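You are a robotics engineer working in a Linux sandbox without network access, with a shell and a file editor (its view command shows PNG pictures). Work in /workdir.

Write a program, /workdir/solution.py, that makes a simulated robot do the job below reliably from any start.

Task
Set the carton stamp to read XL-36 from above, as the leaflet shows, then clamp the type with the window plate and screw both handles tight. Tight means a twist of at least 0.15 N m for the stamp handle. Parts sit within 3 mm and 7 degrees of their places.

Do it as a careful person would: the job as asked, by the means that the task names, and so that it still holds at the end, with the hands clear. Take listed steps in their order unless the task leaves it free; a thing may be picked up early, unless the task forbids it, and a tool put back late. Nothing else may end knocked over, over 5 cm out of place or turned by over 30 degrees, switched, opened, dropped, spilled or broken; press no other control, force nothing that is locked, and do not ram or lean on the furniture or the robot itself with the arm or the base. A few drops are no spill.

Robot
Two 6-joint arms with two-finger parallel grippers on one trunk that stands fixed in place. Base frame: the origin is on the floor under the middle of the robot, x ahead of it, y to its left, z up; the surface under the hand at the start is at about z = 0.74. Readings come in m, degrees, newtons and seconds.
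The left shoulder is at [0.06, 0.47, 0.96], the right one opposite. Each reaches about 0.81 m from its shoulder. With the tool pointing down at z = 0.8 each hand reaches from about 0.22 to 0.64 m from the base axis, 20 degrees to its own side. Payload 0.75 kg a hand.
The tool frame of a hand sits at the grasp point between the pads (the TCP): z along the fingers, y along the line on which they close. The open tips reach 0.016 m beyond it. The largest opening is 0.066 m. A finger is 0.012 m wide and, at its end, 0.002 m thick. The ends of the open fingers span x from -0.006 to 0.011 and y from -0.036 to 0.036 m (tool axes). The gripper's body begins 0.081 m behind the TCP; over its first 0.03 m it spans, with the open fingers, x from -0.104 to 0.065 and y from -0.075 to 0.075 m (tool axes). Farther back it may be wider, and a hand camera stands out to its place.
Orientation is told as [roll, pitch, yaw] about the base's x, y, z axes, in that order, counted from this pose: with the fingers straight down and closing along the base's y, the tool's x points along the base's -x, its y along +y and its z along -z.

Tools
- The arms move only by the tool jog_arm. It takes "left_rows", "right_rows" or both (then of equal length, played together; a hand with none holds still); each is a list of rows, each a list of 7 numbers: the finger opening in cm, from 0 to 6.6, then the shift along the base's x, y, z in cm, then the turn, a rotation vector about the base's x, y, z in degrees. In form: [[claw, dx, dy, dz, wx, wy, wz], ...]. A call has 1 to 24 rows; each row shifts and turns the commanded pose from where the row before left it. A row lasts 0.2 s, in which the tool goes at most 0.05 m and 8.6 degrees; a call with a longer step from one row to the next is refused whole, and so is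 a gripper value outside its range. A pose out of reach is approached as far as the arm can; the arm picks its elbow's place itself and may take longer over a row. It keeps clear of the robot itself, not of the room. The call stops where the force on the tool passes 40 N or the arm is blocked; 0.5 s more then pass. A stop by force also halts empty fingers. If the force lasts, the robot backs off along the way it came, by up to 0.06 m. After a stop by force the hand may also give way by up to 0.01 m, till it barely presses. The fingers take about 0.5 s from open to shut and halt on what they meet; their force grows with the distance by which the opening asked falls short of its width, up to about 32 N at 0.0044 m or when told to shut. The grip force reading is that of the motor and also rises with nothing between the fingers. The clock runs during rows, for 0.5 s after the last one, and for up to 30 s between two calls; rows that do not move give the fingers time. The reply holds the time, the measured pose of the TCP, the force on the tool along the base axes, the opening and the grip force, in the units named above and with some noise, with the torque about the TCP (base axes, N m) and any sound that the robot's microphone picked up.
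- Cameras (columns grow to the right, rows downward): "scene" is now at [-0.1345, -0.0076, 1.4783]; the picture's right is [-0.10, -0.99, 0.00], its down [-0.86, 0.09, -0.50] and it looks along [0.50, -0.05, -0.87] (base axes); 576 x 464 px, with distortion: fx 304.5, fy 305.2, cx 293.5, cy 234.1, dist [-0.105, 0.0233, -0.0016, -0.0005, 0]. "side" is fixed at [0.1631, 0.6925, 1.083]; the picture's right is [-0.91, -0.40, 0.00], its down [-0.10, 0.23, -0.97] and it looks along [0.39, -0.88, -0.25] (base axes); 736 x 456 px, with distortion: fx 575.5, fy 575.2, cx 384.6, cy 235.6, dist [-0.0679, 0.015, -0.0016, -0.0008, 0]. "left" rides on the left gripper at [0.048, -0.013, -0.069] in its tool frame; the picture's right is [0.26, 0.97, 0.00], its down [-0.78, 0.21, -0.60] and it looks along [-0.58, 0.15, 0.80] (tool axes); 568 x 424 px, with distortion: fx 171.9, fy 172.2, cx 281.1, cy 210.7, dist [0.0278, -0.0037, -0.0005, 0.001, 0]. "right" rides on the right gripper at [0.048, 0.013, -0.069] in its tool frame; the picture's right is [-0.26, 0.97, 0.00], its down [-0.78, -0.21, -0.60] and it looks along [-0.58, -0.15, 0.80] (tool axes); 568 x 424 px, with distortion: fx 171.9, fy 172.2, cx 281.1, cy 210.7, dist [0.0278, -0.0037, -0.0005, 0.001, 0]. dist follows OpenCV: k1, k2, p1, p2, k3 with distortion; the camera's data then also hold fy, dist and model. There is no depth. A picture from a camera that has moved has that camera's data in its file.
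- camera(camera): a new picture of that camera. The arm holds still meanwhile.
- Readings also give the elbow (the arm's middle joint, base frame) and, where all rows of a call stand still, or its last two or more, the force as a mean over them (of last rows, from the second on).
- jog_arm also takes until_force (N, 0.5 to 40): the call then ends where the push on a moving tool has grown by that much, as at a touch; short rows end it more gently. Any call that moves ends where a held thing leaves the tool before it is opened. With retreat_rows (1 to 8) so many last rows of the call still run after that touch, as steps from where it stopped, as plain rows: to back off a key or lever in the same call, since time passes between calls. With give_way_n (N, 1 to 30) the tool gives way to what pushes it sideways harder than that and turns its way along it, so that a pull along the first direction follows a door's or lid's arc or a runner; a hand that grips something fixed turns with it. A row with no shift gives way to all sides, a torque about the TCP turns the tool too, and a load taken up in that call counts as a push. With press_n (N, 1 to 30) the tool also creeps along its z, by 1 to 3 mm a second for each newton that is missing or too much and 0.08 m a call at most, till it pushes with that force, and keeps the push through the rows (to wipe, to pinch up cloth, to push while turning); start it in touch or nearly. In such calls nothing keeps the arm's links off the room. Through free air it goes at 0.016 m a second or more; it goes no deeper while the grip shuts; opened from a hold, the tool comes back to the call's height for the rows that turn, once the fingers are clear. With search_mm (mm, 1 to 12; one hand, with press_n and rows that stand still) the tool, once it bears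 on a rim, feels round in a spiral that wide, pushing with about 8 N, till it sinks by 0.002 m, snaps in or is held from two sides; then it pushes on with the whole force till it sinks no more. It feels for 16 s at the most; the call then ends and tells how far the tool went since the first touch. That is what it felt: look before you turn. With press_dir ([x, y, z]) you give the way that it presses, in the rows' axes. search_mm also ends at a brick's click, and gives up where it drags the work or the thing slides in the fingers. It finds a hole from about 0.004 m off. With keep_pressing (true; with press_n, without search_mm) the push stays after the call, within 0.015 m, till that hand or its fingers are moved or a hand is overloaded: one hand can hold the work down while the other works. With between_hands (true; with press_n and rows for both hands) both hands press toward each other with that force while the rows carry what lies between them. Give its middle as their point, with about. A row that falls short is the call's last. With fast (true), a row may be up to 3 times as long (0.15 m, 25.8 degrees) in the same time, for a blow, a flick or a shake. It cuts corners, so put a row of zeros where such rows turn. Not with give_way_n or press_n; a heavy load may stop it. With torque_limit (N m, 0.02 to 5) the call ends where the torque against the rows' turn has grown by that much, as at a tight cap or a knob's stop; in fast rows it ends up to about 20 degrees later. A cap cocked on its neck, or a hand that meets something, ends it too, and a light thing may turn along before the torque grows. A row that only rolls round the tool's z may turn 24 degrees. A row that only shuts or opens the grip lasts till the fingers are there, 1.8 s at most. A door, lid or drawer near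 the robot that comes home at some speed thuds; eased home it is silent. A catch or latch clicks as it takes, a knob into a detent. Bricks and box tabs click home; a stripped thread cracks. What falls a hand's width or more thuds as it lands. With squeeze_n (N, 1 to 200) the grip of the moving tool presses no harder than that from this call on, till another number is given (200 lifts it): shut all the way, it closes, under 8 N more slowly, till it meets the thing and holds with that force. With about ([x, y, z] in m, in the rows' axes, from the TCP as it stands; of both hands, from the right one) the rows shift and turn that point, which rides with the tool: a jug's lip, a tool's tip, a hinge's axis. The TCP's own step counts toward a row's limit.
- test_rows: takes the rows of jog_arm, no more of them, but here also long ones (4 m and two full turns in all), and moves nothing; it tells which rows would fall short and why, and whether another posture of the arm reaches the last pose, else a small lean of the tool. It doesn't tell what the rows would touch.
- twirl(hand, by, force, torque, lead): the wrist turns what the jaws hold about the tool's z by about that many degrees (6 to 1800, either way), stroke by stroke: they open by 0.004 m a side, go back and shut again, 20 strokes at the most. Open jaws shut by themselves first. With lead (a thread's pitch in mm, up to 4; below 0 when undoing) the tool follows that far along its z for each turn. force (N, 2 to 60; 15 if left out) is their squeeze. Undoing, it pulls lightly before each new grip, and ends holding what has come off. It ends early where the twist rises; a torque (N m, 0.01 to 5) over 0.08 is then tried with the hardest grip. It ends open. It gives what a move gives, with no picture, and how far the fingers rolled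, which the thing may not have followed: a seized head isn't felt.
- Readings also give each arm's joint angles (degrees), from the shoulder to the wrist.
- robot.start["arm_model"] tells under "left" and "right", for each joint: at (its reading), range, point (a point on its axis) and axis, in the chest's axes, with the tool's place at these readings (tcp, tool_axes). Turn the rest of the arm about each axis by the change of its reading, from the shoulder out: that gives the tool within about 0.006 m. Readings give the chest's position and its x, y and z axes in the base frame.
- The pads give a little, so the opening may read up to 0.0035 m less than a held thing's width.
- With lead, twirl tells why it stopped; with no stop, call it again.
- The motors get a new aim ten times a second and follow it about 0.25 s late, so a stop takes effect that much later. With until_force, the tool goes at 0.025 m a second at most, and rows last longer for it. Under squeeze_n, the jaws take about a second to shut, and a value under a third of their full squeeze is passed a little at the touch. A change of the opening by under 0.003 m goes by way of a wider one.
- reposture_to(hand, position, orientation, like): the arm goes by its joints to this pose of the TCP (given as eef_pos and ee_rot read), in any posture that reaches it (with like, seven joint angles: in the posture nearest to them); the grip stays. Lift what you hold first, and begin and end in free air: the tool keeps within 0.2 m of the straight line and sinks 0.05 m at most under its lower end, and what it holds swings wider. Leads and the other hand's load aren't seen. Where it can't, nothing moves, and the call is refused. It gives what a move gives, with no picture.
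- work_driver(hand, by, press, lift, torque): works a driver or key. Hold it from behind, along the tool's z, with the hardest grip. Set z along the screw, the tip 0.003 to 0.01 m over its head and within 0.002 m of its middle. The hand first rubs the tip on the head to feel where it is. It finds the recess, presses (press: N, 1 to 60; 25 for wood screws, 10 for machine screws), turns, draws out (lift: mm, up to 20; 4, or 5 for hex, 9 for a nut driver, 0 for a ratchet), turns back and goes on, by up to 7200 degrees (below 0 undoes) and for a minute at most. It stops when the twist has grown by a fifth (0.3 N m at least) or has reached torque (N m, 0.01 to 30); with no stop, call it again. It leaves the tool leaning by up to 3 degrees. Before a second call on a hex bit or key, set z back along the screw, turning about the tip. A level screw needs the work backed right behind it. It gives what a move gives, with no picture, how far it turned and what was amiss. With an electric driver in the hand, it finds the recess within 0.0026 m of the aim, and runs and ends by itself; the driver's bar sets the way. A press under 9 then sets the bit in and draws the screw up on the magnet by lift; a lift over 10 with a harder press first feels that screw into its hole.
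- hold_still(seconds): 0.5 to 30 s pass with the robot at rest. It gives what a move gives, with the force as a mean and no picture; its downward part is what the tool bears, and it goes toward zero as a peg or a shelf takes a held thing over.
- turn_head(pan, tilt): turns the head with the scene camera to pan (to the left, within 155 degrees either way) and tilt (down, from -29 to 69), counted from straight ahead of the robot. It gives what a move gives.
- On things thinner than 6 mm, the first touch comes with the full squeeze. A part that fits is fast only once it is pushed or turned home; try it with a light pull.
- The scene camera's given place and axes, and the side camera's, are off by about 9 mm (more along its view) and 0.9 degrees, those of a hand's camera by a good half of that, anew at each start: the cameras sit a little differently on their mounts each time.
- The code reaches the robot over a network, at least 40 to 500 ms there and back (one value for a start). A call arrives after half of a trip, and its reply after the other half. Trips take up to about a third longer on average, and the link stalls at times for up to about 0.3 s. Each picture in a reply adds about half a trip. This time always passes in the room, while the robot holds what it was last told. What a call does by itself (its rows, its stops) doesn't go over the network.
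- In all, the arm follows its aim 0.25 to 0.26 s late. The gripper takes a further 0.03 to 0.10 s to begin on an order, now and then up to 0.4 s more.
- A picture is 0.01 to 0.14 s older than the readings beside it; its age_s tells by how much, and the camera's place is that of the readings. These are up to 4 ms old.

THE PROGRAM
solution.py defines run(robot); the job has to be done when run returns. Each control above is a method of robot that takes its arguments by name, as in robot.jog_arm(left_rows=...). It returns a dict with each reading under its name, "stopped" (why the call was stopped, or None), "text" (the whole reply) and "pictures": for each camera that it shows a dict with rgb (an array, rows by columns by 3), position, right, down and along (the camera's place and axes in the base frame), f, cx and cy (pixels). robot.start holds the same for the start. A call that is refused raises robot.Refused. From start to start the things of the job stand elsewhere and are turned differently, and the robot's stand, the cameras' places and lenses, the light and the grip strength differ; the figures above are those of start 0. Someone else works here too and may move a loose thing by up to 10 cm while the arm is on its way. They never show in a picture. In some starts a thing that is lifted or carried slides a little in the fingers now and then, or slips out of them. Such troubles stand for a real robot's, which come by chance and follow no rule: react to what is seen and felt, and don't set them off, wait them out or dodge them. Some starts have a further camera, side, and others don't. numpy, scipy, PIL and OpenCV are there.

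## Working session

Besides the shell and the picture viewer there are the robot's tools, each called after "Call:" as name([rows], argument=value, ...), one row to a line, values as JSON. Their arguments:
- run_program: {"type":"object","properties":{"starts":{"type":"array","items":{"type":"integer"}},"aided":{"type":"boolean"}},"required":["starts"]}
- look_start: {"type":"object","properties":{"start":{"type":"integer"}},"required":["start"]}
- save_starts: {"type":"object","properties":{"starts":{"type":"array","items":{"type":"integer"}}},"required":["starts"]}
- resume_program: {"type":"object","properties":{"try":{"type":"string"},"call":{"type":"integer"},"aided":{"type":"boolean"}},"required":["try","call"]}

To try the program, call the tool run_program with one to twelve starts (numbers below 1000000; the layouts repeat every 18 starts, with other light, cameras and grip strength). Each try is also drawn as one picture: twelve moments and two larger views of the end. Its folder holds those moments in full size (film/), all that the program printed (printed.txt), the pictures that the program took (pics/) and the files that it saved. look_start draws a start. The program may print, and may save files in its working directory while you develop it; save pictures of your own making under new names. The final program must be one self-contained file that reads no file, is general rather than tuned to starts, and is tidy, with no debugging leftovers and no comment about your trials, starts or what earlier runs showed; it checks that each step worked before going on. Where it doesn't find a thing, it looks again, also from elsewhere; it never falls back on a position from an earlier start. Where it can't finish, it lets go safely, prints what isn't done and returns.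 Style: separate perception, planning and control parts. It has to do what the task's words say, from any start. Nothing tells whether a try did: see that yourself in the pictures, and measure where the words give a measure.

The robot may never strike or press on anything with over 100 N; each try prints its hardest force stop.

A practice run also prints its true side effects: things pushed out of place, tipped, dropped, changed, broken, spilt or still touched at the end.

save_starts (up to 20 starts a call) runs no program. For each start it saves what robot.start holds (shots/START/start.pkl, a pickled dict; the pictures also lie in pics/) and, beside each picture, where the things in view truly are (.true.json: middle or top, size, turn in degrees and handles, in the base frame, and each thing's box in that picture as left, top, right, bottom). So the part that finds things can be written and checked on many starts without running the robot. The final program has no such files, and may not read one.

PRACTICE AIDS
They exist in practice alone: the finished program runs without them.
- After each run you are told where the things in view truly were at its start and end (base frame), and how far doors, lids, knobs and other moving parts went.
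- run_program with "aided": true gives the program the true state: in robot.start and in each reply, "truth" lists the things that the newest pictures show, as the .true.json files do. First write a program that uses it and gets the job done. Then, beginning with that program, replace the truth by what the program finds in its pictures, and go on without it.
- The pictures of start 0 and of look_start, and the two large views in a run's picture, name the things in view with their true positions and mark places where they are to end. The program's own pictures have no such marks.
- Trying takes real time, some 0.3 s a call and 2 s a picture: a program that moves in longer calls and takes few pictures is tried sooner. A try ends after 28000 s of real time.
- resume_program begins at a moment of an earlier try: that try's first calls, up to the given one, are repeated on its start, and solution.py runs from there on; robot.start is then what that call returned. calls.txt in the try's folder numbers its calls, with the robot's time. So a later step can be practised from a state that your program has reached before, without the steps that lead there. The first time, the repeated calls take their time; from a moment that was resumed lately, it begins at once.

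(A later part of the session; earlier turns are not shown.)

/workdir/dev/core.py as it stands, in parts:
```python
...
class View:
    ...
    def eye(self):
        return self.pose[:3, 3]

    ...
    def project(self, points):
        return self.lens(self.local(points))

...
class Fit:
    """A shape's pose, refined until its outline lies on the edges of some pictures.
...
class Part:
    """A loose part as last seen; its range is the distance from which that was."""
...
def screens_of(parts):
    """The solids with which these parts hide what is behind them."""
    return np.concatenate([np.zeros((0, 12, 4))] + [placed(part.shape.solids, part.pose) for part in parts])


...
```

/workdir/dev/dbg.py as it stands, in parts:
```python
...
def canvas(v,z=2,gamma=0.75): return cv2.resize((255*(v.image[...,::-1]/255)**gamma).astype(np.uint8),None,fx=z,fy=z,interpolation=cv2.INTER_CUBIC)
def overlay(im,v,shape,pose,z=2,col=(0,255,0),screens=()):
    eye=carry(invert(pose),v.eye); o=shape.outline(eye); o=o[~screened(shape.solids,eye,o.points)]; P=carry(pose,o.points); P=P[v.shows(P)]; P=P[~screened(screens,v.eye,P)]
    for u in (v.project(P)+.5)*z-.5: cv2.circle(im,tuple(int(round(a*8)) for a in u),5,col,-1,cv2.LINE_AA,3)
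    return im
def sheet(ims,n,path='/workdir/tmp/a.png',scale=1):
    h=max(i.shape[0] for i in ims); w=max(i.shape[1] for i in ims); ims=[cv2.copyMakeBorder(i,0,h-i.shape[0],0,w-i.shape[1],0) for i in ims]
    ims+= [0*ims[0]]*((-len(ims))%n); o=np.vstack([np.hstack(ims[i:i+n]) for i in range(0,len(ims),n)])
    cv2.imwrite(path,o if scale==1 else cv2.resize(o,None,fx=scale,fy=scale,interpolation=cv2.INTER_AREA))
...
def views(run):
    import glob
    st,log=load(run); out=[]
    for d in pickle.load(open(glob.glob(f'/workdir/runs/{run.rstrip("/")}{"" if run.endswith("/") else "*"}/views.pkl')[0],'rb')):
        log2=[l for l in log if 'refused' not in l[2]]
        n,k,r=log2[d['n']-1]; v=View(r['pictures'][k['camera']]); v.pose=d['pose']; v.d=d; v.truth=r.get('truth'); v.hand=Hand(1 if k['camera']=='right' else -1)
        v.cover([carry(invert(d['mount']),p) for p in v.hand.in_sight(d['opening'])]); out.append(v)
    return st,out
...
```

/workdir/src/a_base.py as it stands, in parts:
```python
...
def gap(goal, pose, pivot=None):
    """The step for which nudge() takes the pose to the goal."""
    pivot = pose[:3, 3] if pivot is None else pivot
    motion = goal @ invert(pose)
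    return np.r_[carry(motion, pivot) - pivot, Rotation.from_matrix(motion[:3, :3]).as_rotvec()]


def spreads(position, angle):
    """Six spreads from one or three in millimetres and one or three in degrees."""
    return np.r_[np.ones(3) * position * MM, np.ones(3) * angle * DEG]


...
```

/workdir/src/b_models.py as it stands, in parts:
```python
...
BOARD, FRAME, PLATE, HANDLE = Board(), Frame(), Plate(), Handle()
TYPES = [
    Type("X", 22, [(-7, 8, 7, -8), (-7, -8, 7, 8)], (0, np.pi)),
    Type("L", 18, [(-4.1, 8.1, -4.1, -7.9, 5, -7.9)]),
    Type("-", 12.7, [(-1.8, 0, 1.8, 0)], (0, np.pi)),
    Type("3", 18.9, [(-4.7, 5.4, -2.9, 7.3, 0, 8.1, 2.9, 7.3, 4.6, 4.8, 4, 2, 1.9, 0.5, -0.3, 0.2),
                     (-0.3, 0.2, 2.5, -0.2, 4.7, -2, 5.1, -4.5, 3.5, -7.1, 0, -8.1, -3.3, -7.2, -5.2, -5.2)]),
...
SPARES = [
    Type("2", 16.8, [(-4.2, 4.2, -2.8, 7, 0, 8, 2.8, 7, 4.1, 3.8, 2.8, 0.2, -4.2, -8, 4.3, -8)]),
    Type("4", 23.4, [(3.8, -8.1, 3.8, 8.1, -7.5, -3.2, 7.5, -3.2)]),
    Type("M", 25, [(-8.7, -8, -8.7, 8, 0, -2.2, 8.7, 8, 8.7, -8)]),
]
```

```bash
cd /workdir; cat src/h_workcell.py; cat dev/t.py; cat build.py; cat dev/dbg.py dev/s0.py
```

```text
# ======================================================================================
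# Control: looking, picking up and setting down
# ======================================================================================

class Workcell:
    """Both arms at the board. One works at a time while the other is parked."""

    PARKED = np.array([5, -10, 105, 0, 85, 5]) * DEG
    HEAD_POSES = [(0, 50), (0, 58), (-15, 50), (15, 50), (0, 42)]
    FIRST_LOOKS = [(-0.03, 0.08, 0.27), (-0.06, 0.17, 0.2), (0, 0.03, 0.19), (0.02, 0.13, 0.23), (-0.07, 0.05, 0.21)]
    OVERVIEWS = [(-0.12, 0), (0.08, 0), (-0.15, -0.2), (0.08, -0.25), (-0.05, -0.38), (-0.22, -0.35),
                 (-0.15, 0.2), (0.1, 0.25), (-0.03, 0.38), (-0.24, 0)]

    def __init__(self, robot):
        self.robot = robot
        self.arms = [Arm(robot, name) for name in ("left", "right")]
        self.site = self.active = self.hold = None
        self.last_seen = {}

    def get_ready(self):
        """Finds the board, calibrates both arms on it and takes stock of the parts."""
        for arm in self.arms:
            arm.reposture(self.PARKED)
        for pan, tilt in self.HEAD_POSES:
            self.robot.turn_head(pan=pan, tilt=tilt)
            board = find_board(View(self.robot.camera(camera="scene")["pictures"]["scene"]))
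            if board is not None:
                break
        else:
            raise Trouble("the stamp is not in sight")
        self.site = Site(board)
        for arm in self.arms:
            arm.calibration = Calibration(arm.chain, invert(board) @ arm.shoulder, arm.mount)
        for arm in self.arms:
            self._calibrate(arm)

    def _calibrate(self, arm):
        shots, calibration = [], arm.calibration
        for x, y, distance in self.FIRST_LOOKS:
            tool = viewpoint(arm, self.site.solids(), np.array([x, -y * arm.chain.sign, 0]), distance)
            if tool is not None:
                self.go(arm, tool)
                shots.append((arm.picture(), arm.joints))
            if len(shots) < 3 or not calibration.learn_mount([view for view, _ in shots], arm.opening):
                continue
            located = []
            for view, joints in shots * 2:
                self._cover(arm, view)
                calibration.forget(joints)
                located.append(calibration.locate(view, joints, self.site.landmarks, screens_of(self.site.loose)))
            good = [view for (view, _), found in zip(shots, located[len(shots):]) if found]
            if len(good) >= 3:
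                for view in good:
                    self.site.update(view)
                trace("calibrated", arm.name, len(shots), calibration.errors[:6] / DEG, calibration.errors[12:15] / MM)
                return
        raise Trouble(f"the {arm.name} hand's camera cannot find the stamp")

    @staticmethod
    def _cover(arm, view):
        view.cover([carry(invert(arm.calibration.mount), piece) for piece in arm.hand.in_sight(arm.opening)])

    def _load(self):
        return carry(invert(self.hold.grasp), self.hold.shape.skin) if self.hold else NO_POINTS

    def park(self):
        if self.active:
            self.go(self.active, self.active.calibration.tool(self.PARKED))
            self.active = None

    def go(self, arm, tool):
        """Takes a hand over everything to a pose in free air."""
        if self.active is not arm:
            self.park()
        self.active = arm
        arm.travel(route(arm, self.site, tool, self._load()), 0.15 if self.hold else 0.25)

    def go_over(self, arm, tool):
        """Takes a hand to where it can come straight down to a pose."""
        self.go(arm, hovering(arm, self.site, tool, self._load()))

    def rise(self):
        """Lifts the working hand straight up, clear of everything loose."""
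        arm = self.active
        arm.go(paced(arm.chain, lifting(arm, hovering(arm, self.site, arm.tool, self._load())), 0.08))

    def look(self, take_stock=True):
        """Takes a picture with the working hand and learns what it can; gives the view."""
        arm, site = self.active, self.site
        if self.hold and not self.hold.firm:
            raise Trouble(f"the {self.hold.shape.name} slipped out")
        view = arm.picture()
        self._cover(arm, view)
        held = [self.hold.part] if self.hold else []
        screens = screens_of(site.loose + site.seated + held)
        arm.calibration.glance(view, arm.joints, np.concatenate([screens, placed(FRAME.solids, site.frame)]))
        site.track_frame(view, held)
        before = arm.tool  # dev
        located = arm.calibration.locate(view, arm.joints, site.landmarks, screens)
        trace("look", view, arm, located, gap(view.pose, before @ arm.calibration.mount) / spreads(1, 1))
        if self.hold:
            self.hold.measure(view, site.screens(site.seated))
        if take_stock:
            site.update(view, held)
        return view

    def look_at(self, target, distance, sideways=None):
        """Looks at a point with the handier of the two hands; gives the view or None."""
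        def remoteness(arm):
            return np.linalg.norm((arm.calibration.shoulder[:3, 3] - target)[:2]) - 0.1 * (arm is self.active)

        for arm in sorted(self.arms, key=remoteness):
            tool = viewpoint(arm, self.site.solids(), target, distance, sideways)
            if tool is not None:
                arm.aperture = WIDEST_OPENING
                self.go(arm, tool)
                return self.look()
        return None

    def _inspect(self, part):
        """Recognises a part afresh from close by."""
        part.range, part.visited = np.inf, True
        self.look_at(part.centre, 0.125)
        for other in self.site.loose:
            if other.range < NEAR + 0.02 and np.linalg.norm(other.centre - part.centre) < 0.03:
                other.inspected = other.visited = True

    def _candidate(self, shape):
        """Inspects the known parts that may be of this shape; gives the first that holds good, or None."""
        for _ in range(12):
            alike = [part for part in self.site.loose if part.shape.colour == shape.colour
                     and (part.inspected or not part.visited)
                     and (part.shape is shape or not (part.inspected and part.stands))]
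            if not alike:
                break
            part = min(alike, key=lambda part: (not part.stands, part.shape is not shape, not part.inspected))
            if part.inspected:
                return part
            self._inspect(part)
        return None

    def find(self, shape):
        """The loose part of this shape or, if that may be it, a type that has to be stood up first."""
        targets = [np.array([x, y, 0]) for x, y in self.OVERVIEWS]
        targets = [self.last_seen[shape]] + targets if shape in self.last_seen else targets
        for distance, sideways in ((0.19, None), (0.17, -X), (0.17, Y), (0.17, -Y)):
            for target in targets:
                part = self._candidate(shape)
                if part:
                    return part
                self.look_at(target, distance, sideways)
            for part in self.site.loose:
                part.inspected = part.visited = False
        raise Lost(f"the {shape.name} is not to be found")

    def pick(self, part, move):
        """Picks a part up, unless a last look shows that the move has to be planned anew."""
        arm, planned, tool = move.arm, part.pose, move.source @ move.grasp
        narrowest = (move.width if part.shape is PLATE else span(part, tool)) + FINGER_ROOM
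        roomy = crowding(arm, self.site.solids(None if part.shape is PLATE else part), tool, narrowest + 8 * MM) < 1
        arm.aperture = min(narrowest + 8 * MM * roomy, WIDEST_OPENING)
        self.go_over(arm, tool)
        self.look()
        tool = part.pose @ invert(planned) @ tool
        if (part not in self.site.loose or np.linalg.norm(part.centre - carry(planned, part.shape.centre)) > 6 * MM
                or crowding(arm, self.site.solids(part), tool, narrowest - 2 * MM) == np.inf):
            return False
        arm.glide(shift(7 * MM * Z) @ tool, 0.07)
        arm.glide(tool, 0.03)
        arm.settle(tool, Hold.PADS, spreads(1.2, 1.5), 2)
        trace("at grasp", gap(arm.tool, tool) / spreads(1, 1))
        if np.linalg.norm(gap(arm.tool, tool)[:3]) > 4.5 * MM:
            raise Trouble(f"something keeps the fingers from the {part.shape.name}")
        arm.grip(0)
        self.last_seen[part.shape] = part.centre
        hold = Hold(arm, part, move.width)
        trace("gripped", arm.opening / MM, move.width / MM)
        if not (hold.firm and arm.opening < narrowest - 5 * MM):
            part.inspected = part.visited = False
            raise Trouble(f"the fingers missed the {part.shape.name}")
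        self.site.loose.remove(part)
        self.hold = hold
        self.rise()
        return True

    def carry_over(self, pose):
        """Brings the held part over a place and looks how it sits in the fingers."""
        self.go_over(self.hold.arm, pose @ self.hold.grasp)
        self.look()

    def can_place(self, pose):
        """Whether the hand can bring the part to the pose as it holds it now."""
        hold = self.hold
        return (reach_costs(hold.arm, pose[None], hold.grasp[None], 20 * DEG)[0, 0]
                + crowding(hold.arm, self.site.solids(), pose @ hold.grasp, hold.width + FINGER_ROOM - 2 * MM)) < np.inf

    def release(self):
        """Opens the fingers and lifts the hand; gives the part that it leaves."""
        hold, part = self.hold, self.hold.part
        self.last_seen[part.shape] = part.centre
        self.hold = None
        hold.arm.grip(min(hold.arm.opening + FINGER_ROOM, WIDEST_OPENING))
        self.rise()
        return part

    def set_down(self, pose=None):
        """Sets the held part down in this pose or, failing that, wherever there is room."""
        hold = self.hold
        for _ in range(4):
            if pose is None:
                pose = plan_put_down(hold.arm, self.site, hold.part, hold.grasp, hold.width)
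            if pose is None:
                break
            self.carry_over(pose)
            if self.can_place(pose) and clearance(screens_of(self.site.loose), carry(pose, hold.shape.skin)) > 4 * MM:
                hold.move(shift(8 * MM * Z) @ pose, 0.07)
                hold.move(shift(-1.5 * MM * Z) @ pose, 0.02, free=False)
                trace("set down", gap(hold.part.pose, pose) / spreads(1, 1))
                part = self.release()
                part.pose = shift((part.centre - carry(pose, part.shape.centre)) * (1, 1, 0)) @ pose
                self.site.loose.append(part)
                return part
            pose = None
        raise Trouble(f"there is no room to set the {hold.shape.name} down")

    def recover(self):
        """After a mishap: sets down what is still held and lifts the open hand."""
        arm = self.active
        if self.hold and self.hold.firm:
            self.rise()
            self.set_down()
        elif arm:
            if self.hold:
                self.last_seen[self.hold.shape] = self.hold.part.centre * (1, 1, 0)
                self.hold = None
            arm.grip(min(max(arm.aperture, arm.opening + FINGER_ROOM), WIDEST_OPENING))
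            self.rise()


class Screwing:
    """Turns a handle that sits on its stud, stroke by stroke, and keeps count of its height."""

    OPEN = 2 * BULB_RADIUS + 12 * MM
    PRESS = 1.5 * MM
    STEP = 7 * DEG
    FIRM_TWIST = 0.16

    def __init__(self, cell, handle):
        self.cell, self.handle = cell, handle
        self.arm, self.grasp, self.sweep = plan_stroke(cell.arms, cell.site, handle)
        self.angle = None

    def _path(self, start, end):
        """Postures between two angles of the stroke; going forward, they follow the thread down."""
        angles = np.linspace(start, end, 2 + int(abs(end - start) / (3 * DEG)))
        sinks = (end > start) * ((angles - start) / (2 * np.pi) * THREAD_PITCH
                                 + self.PRESS * np.minimum(angles / (20 * DEG), 1))
        tools = shift(-np.outer(sinks, Z)) @ self.handle.pose @ spin(Z, -angles) @ self.grasp
        return paced(self.arm.chain, self.arm.calibration.joints(tools), 0.2)

    def _take_hold(self):
        """Grips the handle at the start of a stroke, coming from above or from the end of the last one."""
        cell, arm = self.cell, self.arm
        if self.angle is None:
            arm.aperture = self.OPEN
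            cell.go_over(arm, self.handle.pose @ self.grasp)
            cell.look(take_stock=False)
            arm.glide(self.handle.pose @ self.grasp, 0.04)
        else:
            arm.grip(self.OPEN)
            arm.go(self._path(self.angle, 0))
            cell.look(take_stock=False)
        arm.settle(self.handle.pose @ self.grasp, Hold.PADS, spreads(1.2, 1.5), 3)
        if np.linalg.norm(gap(arm.tool, self.handle.pose @ self.grasp)[:3]) > 4.5 * MM:
            raise Trouble("something keeps the fingers from a handle")
        arm.grip(0)
        self.angle = 0

    def _turn(self, by, **options):
        """Turns the handle by this angle, or what the stroke has left; gives the twist that it takes."""
        arm = self.arm
        if self.angle is None or self.sweep - self.angle < self.STEP:
            self._take_hold()
        if abs(arm.opening - 2 * BULB_RADIUS + 1.5 * MM) > 2.5 * MM:
            raise Trouble("a handle slips from the fingers")
        before, path = arm.tool, self._path(self.angle, min(self.angle + by, self.sweep))
        last_but_one = path[-4] if len(path) > 3 else arm.joints
        stopped = arm.follow(path, free=False, **options)
        turned = (20 * DEG - gap(arm.tool, before)[5]) % (2 * np.pi) - 20 * DEG
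        self.angle = self.angle + turned if stopped else min(self.angle + by, self.sweep)
        self.handle.pose = shift(-turned / (2 * np.pi) * THREAD_PITCH * Z) @ self.handle.pose
        trace("turn", turned / DEG, "z %.2f twist %.2f" % (self.handle.pose[2, 3] / MM, arm.twist(last_but_one)), arm.opening / MM, stopped or "")
        if stopped and "torque" not in stopped:
            raise Trouble(f"the {arm.name} arm stopped: {stopped}")
        return np.inf if stopped else arm.twist(last_but_one)

    def _let_go(self):
        self.arm.adrift = True
        self.arm.grip(self.OPEN)
        self.cell.rise()

    def run_down(self, height):
        """Spins the handle down until its foot is at this height, or until it gets stiff."""
        while self.handle.pose[2, 3] > height + 0.05 * THREAD_PITCH:
            angle = (self.handle.pose[2, 3] - height) / THREAD_PITCH * 2 * np.pi
            if self._turn(angle, torque_limit=self.FIRM_TWIST) > self.FIRM_TWIST:
                if self._turn(self.STEP) + self._turn(self.STEP) > self.FIRM_TWIST:
                    break
        self._let_go()

    def tighten(self, twist):
        """Turns the handle in small steps until it takes this twist, or stays firm while the fingers slip."""
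        last, firm_steps = self._turn(self.STEP), 0
        for _ in range(round(2 * 360 * DEG / self.STEP)):
            reading = self._turn(self.STEP)
            level, last = (last + reading) / 2, reading
            firm_steps = firm_steps + 1 if level > self.FIRM_TWIST else max(firm_steps - 1, 0)
            if level > twist or firm_steps > 7:
                return self._let_go()
        raise Trouble("a handle does not come tight")
# tracing tail: trace() goes to trace.txt, views to views.pkl, job state to state_N.pkl
np.set_printoptions(precision=1,suppress=True,linewidth=220)
import os as _os, traceback as _tb
_R=None; _F=open('trace.txt','w'); _V=[]; _J=[]; _t0=_time.time()
def trace(tag,*a):
    if tag=='look':
        v,arm=a[:2]; h=_J[0].cell.hold; site=_J[0].cell.site
        _V.append(dict(n=_R.n,pose=v.pose,tool=arm.tool,opening=arm.opening,mount=arm.calibration.mount,ok=a[2],frame=site.frame,held=h and (h.shape.name,h.part.pose),loose=[(p.shape.name,p.pose,p.range) for p in site.loose],seated=[(p.shape.name,p.pose) for p in site.seated]))
        _pickle.dump(_V,open('views.pkl','wb')); a=(len(_V)-1,arm.name[0])+a[2:]
    if tag in('step','move','mishap'): save_state()
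    print(f"{_R.n:4d} {_R.last['time']:5.0f} {tag}",*[np.round(x,1) if isinstance(x,(float,np.floating)) else x for x in a],file=_F,flush=True)
_SH={s.name:s for s in [HANDLE,PLATE]+TYPES+SPARES}
_CL=('Job','Workcell','Arm','Chain','Calibration','Site','Part','Hold','Landmarks','Outline')
class _P(_pickle.Pickler):
    def persistent_id(s,o):
        if o is _R: return 'robot'
        if o is _R.Refused: return 'refused'
        if isinstance(o,Shape): return 'shape'+o.name
        if isinstance(o,Hand): return 'hand%d'%(o is _J[0].cell.arms[1].hand)
        if isinstance(o,dict) and 'pictures' in o: return 'reply'
        if o is Trouble: return 'trouble'
class _U(_pickle.Unpickler):
    def persistent_load(s,k): return _R if k=='robot' else Trouble if k=='trouble' else _R.Refused if k=='refused' else _R.start if k=='reply' else Hand(1 if k=='hand1' else -1) if k[:4]=='hand' else _SH[k[5:]]
    def find_class(s,m,n): return globals()[n] if n in _CL else super().find_class(m,n)
def save_state():
    import sys,types
    m=sys.modules.setdefault(Job.__module__,types.ModuleType(Job.__module__))
    for k in _CL: setattr(m,k,globals()[k])
    _P(open(f'state_{_R.n}.pkl','wb')).dump(_J[0])
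_run=run; _init=Job.__init__
def _job_init(s,robot): _init(s,robot); _J.append(s)
Job.__init__=_job_init
def resume(path):
    job=_U(open(path,'rb')).load(); _J.append(job); return job
def run(robot):
    global _R
    _R=Recorder(robot)
    try: (main if 'main' in globals() else _run)(_R)
    except Exception: print(_tb.format_exc()[-900:]); print(_tb.format_exc(),file=_F,flush=True)
    L=open('trace.txt').read().splitlines()
    print('calls',_R.n,'sim',_R.last['time'],'real %.0f'%(_time.time()-_t0),'mishaps',[l[11:70] for l in L if ' mishap ' in l])
import glob,sys,re
text='\n\n\n'.join(open(f).read().strip('\n') for f in sorted(glob.glob('/workdir/src/*.py')))+'\n'
open('/workdir/dev/core.py','w').write(text+'\n\ndef trace(*a): pass\n')
if len(sys.argv)>1 and sys.argv[1]=='final':
    text=''.join(l for l in text.splitlines(True) if not re.match(r'\s*trace\(',l) and not l.rstrip().endswith('# dev'))
    open('/workdir/solution.py','w').write(text)
elif len(sys.argv)>1: open('/workdir/solution.py','w').write(text+'\n\n'+open('/workdir/dev/rec.py').read()+'\n\n'+open(sys.argv[1]).read()+(f'''
def main(robot):
    job=resume('/workdir/runs/{sys.argv[2]}/state_{sys.argv[3]}.pkl'); {sys.argv[4] if len(sys.argv)>4 else 'pass'}
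    job.carry_out()
''' if len(sys.argv)>2 else ''))
import sys; sys.path.insert(0,'/workdir/dev')
import pickle, time
from core import *
import core
np.set_printoptions(precision=2,suppress=True,linewidth=200)
def canvas(v,z=2,gamma=0.75): return cv2.resize((255*(v.image[...,::-1]/255)**gamma).astype(np.uint8),None,fx=z,fy=z,interpolation=cv2.INTER_CUBIC)
def overlay(im,v,shape,pose,z=2,col=(0,255,0),screens=()):
    eye=carry(invert(pose),v.eye); o=shape.outline(eye); o=o[~screened(shape.solids,eye,o.points)]; P=carry(pose,o.points); P=P[v.shows(P)]; P=P[~screened(screens,v.eye,P)]
    for u in (v.project(P)+.5)*z-.5: cv2.circle(im,tuple(int(round(a*8)) for a in u),5,col,-1,cv2.LINE_AA,3)
    return im
def sheet(ims,n,path='/workdir/tmp/a.png',scale=1):
    h=max(i.shape[0] for i in ims); w=max(i.shape[1] for i in ims); ims=[cv2.copyMakeBorder(i,0,h-i.shape[0],0,w-i.shape[1],0) for i in ims]
    ims+= [0*ims[0]]*((-len(ims))%n); o=np.vstack([np.hstack(ims[i:i+n]) for i in range(0,len(ims),n)])
    cv2.imwrite(path,o if scale==1 else cv2.resize(o,None,fx=scale,fy=scale,interpolation=cv2.INTER_AREA))
def tool_read(r,h):
    T=shift(r[h+'_eef_pos']); T[:3,:3]=Rotation.from_euler('xyz',r[h+'_ee_rot'],degrees=True).as_matrix()@np.diag([-1.,1,-1]); return T
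def load(run):
    import glob
    f=open(glob.glob(f'/workdir/runs/{run.rstrip("/")}{"" if run.endswith("/") else "*"}/log.pkl')[0],'rb'); out=[]
    try:
        while True: out.append(pickle.load(f))
    except (EOFError,pickle.UnpicklingError): pass
    return out[0],out[1:]
def views(run):
    import glob
    st,log=load(run); out=[]
    for d in pickle.load(open(glob.glob(f'/workdir/runs/{run.rstrip("/")}{"" if run.endswith("/") else "*"}/views.pkl')[0],'rb')):
        log2=[l for l in log if 'refused' not in l[2]]
        n,k,r=log2[d['n']-1]; v=View(r['pictures'][k['camera']]); v.pose=d['pose']; v.d=d; v.truth=r.get('truth'); v.hand=Hand(1 if k['camera']=='right' else -1)
        v.cover([carry(invert(d['mount']),p) for p in v.hand.in_sight(d['opening'])]); out.append(v)
    return st,out
def crop(v,p,half=50,z=4,gamma=.75):
    u=v.project(np.array(p)); im=cv2.getRectSubPix(v.image,(2*half,2*half),tuple(u)); return cv2.resize((255*(im[...,::-1]/255)**gamma).astype(np.uint8),None,fx=z,fy=z,interpolation=cv2.INTER_CUBIC)
class FakeRobot:
    def __init__(s,st): s.start=st
def replay(run):
    """yields (name, arm, view, d) with joints as read"""
    import glob
    st,log=load(run); log=[l for l in log if 'refused' not in l[2]]; arms={n:Arm(FakeRobot(st),n) for n in('left','right')}
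    D={d['n']:d for d in pickle.load(open(glob.glob(f'/workdir/runs/{run.rstrip("/")}{"" if run.endswith("/") else "*"}/views.pkl')[0],'rb'))}
    for i,(n,k,r) in enumerate(log):
        if 'time' in r:
            for a in arms.values(): a._read(r)
        if n=='camera' and k['camera']=='scene' and arms['left'].calibration is None:
            B=find_board(View(r['pictures']['scene']))
            for a in arms.values(): a.calibration=Calibration(a.chain,invert(B)@a.shoulder,a.mount)
        elif n=='camera' and k['camera'] in arms:
            a=arms[k['camera']]; a.robot.camera=lambda camera:r; v=a.picture(); v.d=D.get(i+1,{}); yield a,v
def survey():
    for run,L in pickle.load(open('/workdir/tmp/survey.pkl','rb')).items():
        for im,f,c,k,pose,free,d in L:
            v=View(dict(rgb=im,f=f[0],fy=f[1],cx=c[0],cy=c[1],dist=k,right=X,down=Y,along=Z,position=0*X)); v.pose=pose; v.free=free; v.d=d; v.run=run; yield v
NAMES={'letter x type':0,'letter l type':1,'dash type':2,'figure three type':3,'figure six type':4}
def shape_of(name): return TYPES[NAMES[name]] if name in NAMES else PLATE if 'plate' in name else HANDLE
def crop_overlay(v,shape,pose,p,half=45,z=3,col=(0,255,0)):
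    im=crop(v,p,half,z); u0=v.project(np.array(p)); eye=carry(invert(pose),v.eye); o=shape.outline(eye); o=o[~screened(shape.solids,eye,o.points)]
    for u in (v.project(carry(pose,o.points))-u0+half)*z-.5: cv2.circle(im,tuple(int(round(a*8)) for a in u),4,col,-1,cv2.LINE_AA,3)
    return im
def truth_of(robot,y):
    for t in robot.truth:
        if t['name']=='stamp handle' and abs(t['centre'][1]-y)<.02: return t['yaw'],t['foot_top_z'][0]
def truth_n(robot,n):
    for t in robot.truth:
        if t['name']==n: return t['centre'],t['yaw'],t['tilt']
```

```bash
cd /workdir; ls -t tmp | head -8; cat tmp/$(ls -t tmp | grep '\.py$' | head -1); cat dev/rec.py; cat dev/ed.py
```

```text
tail.py
a.png
q2.py
q1.py
p1.py
p0.py
d9.py
d8.py
# tracing tail: trace() goes to trace.txt, views to views.pkl, job state to state_N.pkl
np.set_printoptions(precision=1,suppress=True,linewidth=220)
import os as _os, traceback as _tb
_R=None; _F=open('trace.txt','w'); _V=[]; _J=[]; _t0=_time.time()
def trace(tag,*a):
    if tag=='look':
        v,arm=a[:2]; h=_J[0].cell.hold; site=_J[0].cell.site
        _V.append(dict(n=_R.n,pose=v.pose,tool=arm.tool,opening=arm.opening,mount=arm.calibration.mount,ok=a[2],held=h and (h.shape.name,h.part.pose),loose=[(p.shape.name,p.pose,p.range) for p in site.loose],seated=[(p.shape.name,p.pose) for p in site.seated]))
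        _pickle.dump(_V,open('views.pkl','wb')); a=(len(_V)-1,arm.name[0])+a[2:]
    if tag in('step','move','mishap'): save_state()
    print(f"{_R.n:4d} {_R.last['time']:5.0f} {tag}",*[np.round(x,1) if isinstance(x,(float,np.floating)) else x for x in a],file=_F,flush=True)
_SH={s.name:s for s in [HANDLE,PLATE]+TYPES+SPARES}
class _P(_pickle.Pickler):
    def persistent_id(s,o):
        if o is _R: return 'robot'
        if o is _R.Refused: return 'refused'
        if isinstance(o,Shape): return 'shape'+o.name
        if isinstance(o,Hand): return 'hand%d'%(o is _J[0].cell.arms[1].hand)
        if isinstance(o,dict) and 'pictures' in o: return 'reply'
        if type(o) in (Job,Workcell,Arm,Chain,Calibration,Site,Part,Hold) and not getattr(s,'skip',0): return None
class _U(_pickle.Unpickler):
    def persistent_load(s,k): return _R if k=='robot' else _R.Refused if k=='refused' else _R.start if k=='reply' else Hand(1 if k=='hand1' else -1) if k[:4]=='hand' else _SH[k[5:]]
    def find_class(s,m,n): return globals()[n] if n in('Job','Workcell','Arm','Chain','Calibration','Site','Part','Hold') else super().find_class(m,n)
def save_state():
    import sys,types
    m=sys.modules.setdefault(Job.__module__,types.ModuleType(Job.__module__))
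    for k in('Job','Workcell','Arm','Chain','Calibration','Site','Part','Hold'): setattr(m,k,globals()[k])
    _P(open(f'state_{_R.n}.pkl','wb')).dump(_J[0])
_run=run; _init=Job.__init__
def _job_init(s,robot): _init(s,robot); _J.append(s)
Job.__init__=_job_init
def resume(path):
    job=_U(open(path,'rb')).load(); _J.append(job); return job
def run(robot):
    global _R
    _R=Recorder(robot)
    try: (main if 'main' in globals() else _run)(_R)
    except Exception: print(_tb.format_exc()[-900:]); print(_tb.format_exc(),file=_F,flush=True)
    L=open('trace.txt').read().splitlines()
    print('calls',_R.n,'sim',_R.last['time'],'real %.0f'%(_time.time()-_t0),'mishaps',[l[11:70] for l in L if ' mishap ' in l])
def truth_of(robot,y):
    for t in robot.truth:
        if t['name']=='stamp handle' and abs(t['centre'][1]-y)<.02: return t['yaw'],t['foot_top_z'][0]
def truth_n(robot,n):
    for t in robot.truth:
        if t['name']==n: return t['centre'],t['yaw'],t['tilt']
def main(robot):
    job=resume('/workdir/runs/023_start2/state_74.pkl'); cell=job.cell
    plans=[plan_stroke(cell.arms,cell.site,h) for h in job.handles]
    for i in (1,0,0,1):
        h=job.handles[i]; y=(STUD_Y,-STUD_Y)[i]
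        arm,stroke=plans[i]; m=len(stroke)//2; stroke=stroke[m-13:m+14]
        arm.aperture=44*MM
        cell.go(arm,hovering(arm,h.pose@stroke[0]))
        arm.glide(h.pose@stroke[0],0.04); arm.settle(h.pose@stroke[0],Hold.PADS,spreads(1,1.5),2)
        arm.grip(0); t0=arm.tool
        P=arm.calibration.joints(h.pose@stroke); out=[]; high=0
        for p in P[1:]:
            stopped=arm.follow(p[None],free=False); r=arm.reply
            tq=-arm.tool[:3,2]@r[arm.name+'_torque']
            out.append('%.0f:%.2f%s'%(-gap(arm.tool,t0)[5]/DEG,tq,'' if abs(arm.opening-.0303)<.0006 else '(w%.1f)'%(arm.opening/MM)))
            high+=tq>.28 or high>0
            if stopped or high>5: break
        trace('stroke',i,stopped,' '.join(out))
        arm.grip(44*MM); cell.rise()
        cell.look(False); trace('truth',truth_of(robot,y-.12),truth_n(robot,'stamp frame'),truth_n(robot,'window plate'))
import pickle as _pickle, time as _time
class Recorder:
    def __init__(s,robot):
        s._r=robot; s.start=robot.start; s.Refused=robot.Refused; s.f=open('log.pkl','wb'); _pickle.dump(robot.start,s.f); s.n=0; s.truth={}; s.last=robot.start; s._t(robot.start)
    def _t(s,r):
        if r.get('truth'): s.truth=r['truth']
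    def __getattr__(s,name):
        def call(**k):
            try: r=getattr(s._r,name)(**k)
            except s._r.Refused as e:
                _pickle.dump((name,k,{'refused':str(e)}),s.f); s.f.flush(); raise
            s.n+=1; _pickle.dump((name,k,r),s.f); s.f.flush(); s._t(r)
            if 'time' in r: s.last=r
            return r
        return call
def edit(p,*pairs):
    p='/workdir/src/'+p+'.py' if '/' not in p else p
    s=open(p).read()
    for a,b in pairs:
        if isinstance(a,tuple):
            i=s.index(a[0]); assert s.count(a[0])==1,(p,a[0],s.count(a[0])); j=len(s) if a[1] is None else s.index(a[1],i); s=s[:i]+b+s[j:]
        else:
            assert s.count(a)==1,(p,a,s.count(a)); s=s.replace(a,b)
    open(p,'w').write(s)
```

```bash
cd /workdir; cat > tmp/f1.py <<'E'
import sys; sys.path.insert(0,'/workdir/dev')
from dbg import *
st,V=views('019')
SH={s.name:s for s in [HANDLE,PLATE]+TYPES+SPARES}
ims=[]
for i in [int(a) for a in sys.argv[1:]]:
    v=V[i]; d=v.d
    parts=[Part(SH[n],p) for n,p in d['seated']]+[Part(SH[n],p) for n,p,_ in d['loose']]+([Part(SH[d['held'][0]],d['held'][1])] if d['held'] else [])
    scr=np.concatenate([BOARD.solids,screens_of(parts)])
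    f=Fit(FRAME,np.eye(4),[v],spreads((3,3,.1),(.05,.05,2)),(4,3,2,1.5),scr)
    print(i,[n for n,_ in d['seated']],d['held'] and d['held'][0],'%.2f/%d'%(f.share,f.matched),gap(f.pose,np.eye(4))/spreads(1,1),1/np.sqrt(np.diag(f.information))/spreads(1,1))
    im=overlay(canvas(v,3),v,FRAME,f.pose,3,screens=scr)
    u=v.project(np.zeros(3))*3; x,y=np.clip(u-350,0,np.array(im.shape[1::-1])-700).astype(int); ims.append(im[y:y+700,x:x+700])
sheet(ims,2)
E
python tmp/f1.py 3 19 21 27
```

```text
3 ['X', 'L', '-', '3'] None 0.60/95 [ 0.08  0.27 -0.   -0.    0.   -0.08] [0.11 0.23 0.17 0.15 0.28 0.12]
19 ['X', 'L', '-', '3', '6', 'plate'] handle 0.96/77 [-0.   -0.16 -0.01  0.    0.   -0.01] [0.06 0.2  0.43 0.37 0.2  0.06]
21 ['X', 'L', '-', '3', '6', 'plate', 'handle'] None 0.56/78 [-0.01 -0.3  -0.01  0.    0.    0.05] [0.06 0.19 0.37 0.32 0.17 0.06]
27 ['X', 'L', '-', '3', '6', 'plate', 'handle', 'handle'] None 0.70/44 [ 0.63  0.71 -0.02  0.   -0.   -0.78] [0.09 6.08 0.41 1.03 0.4  0.11]
```

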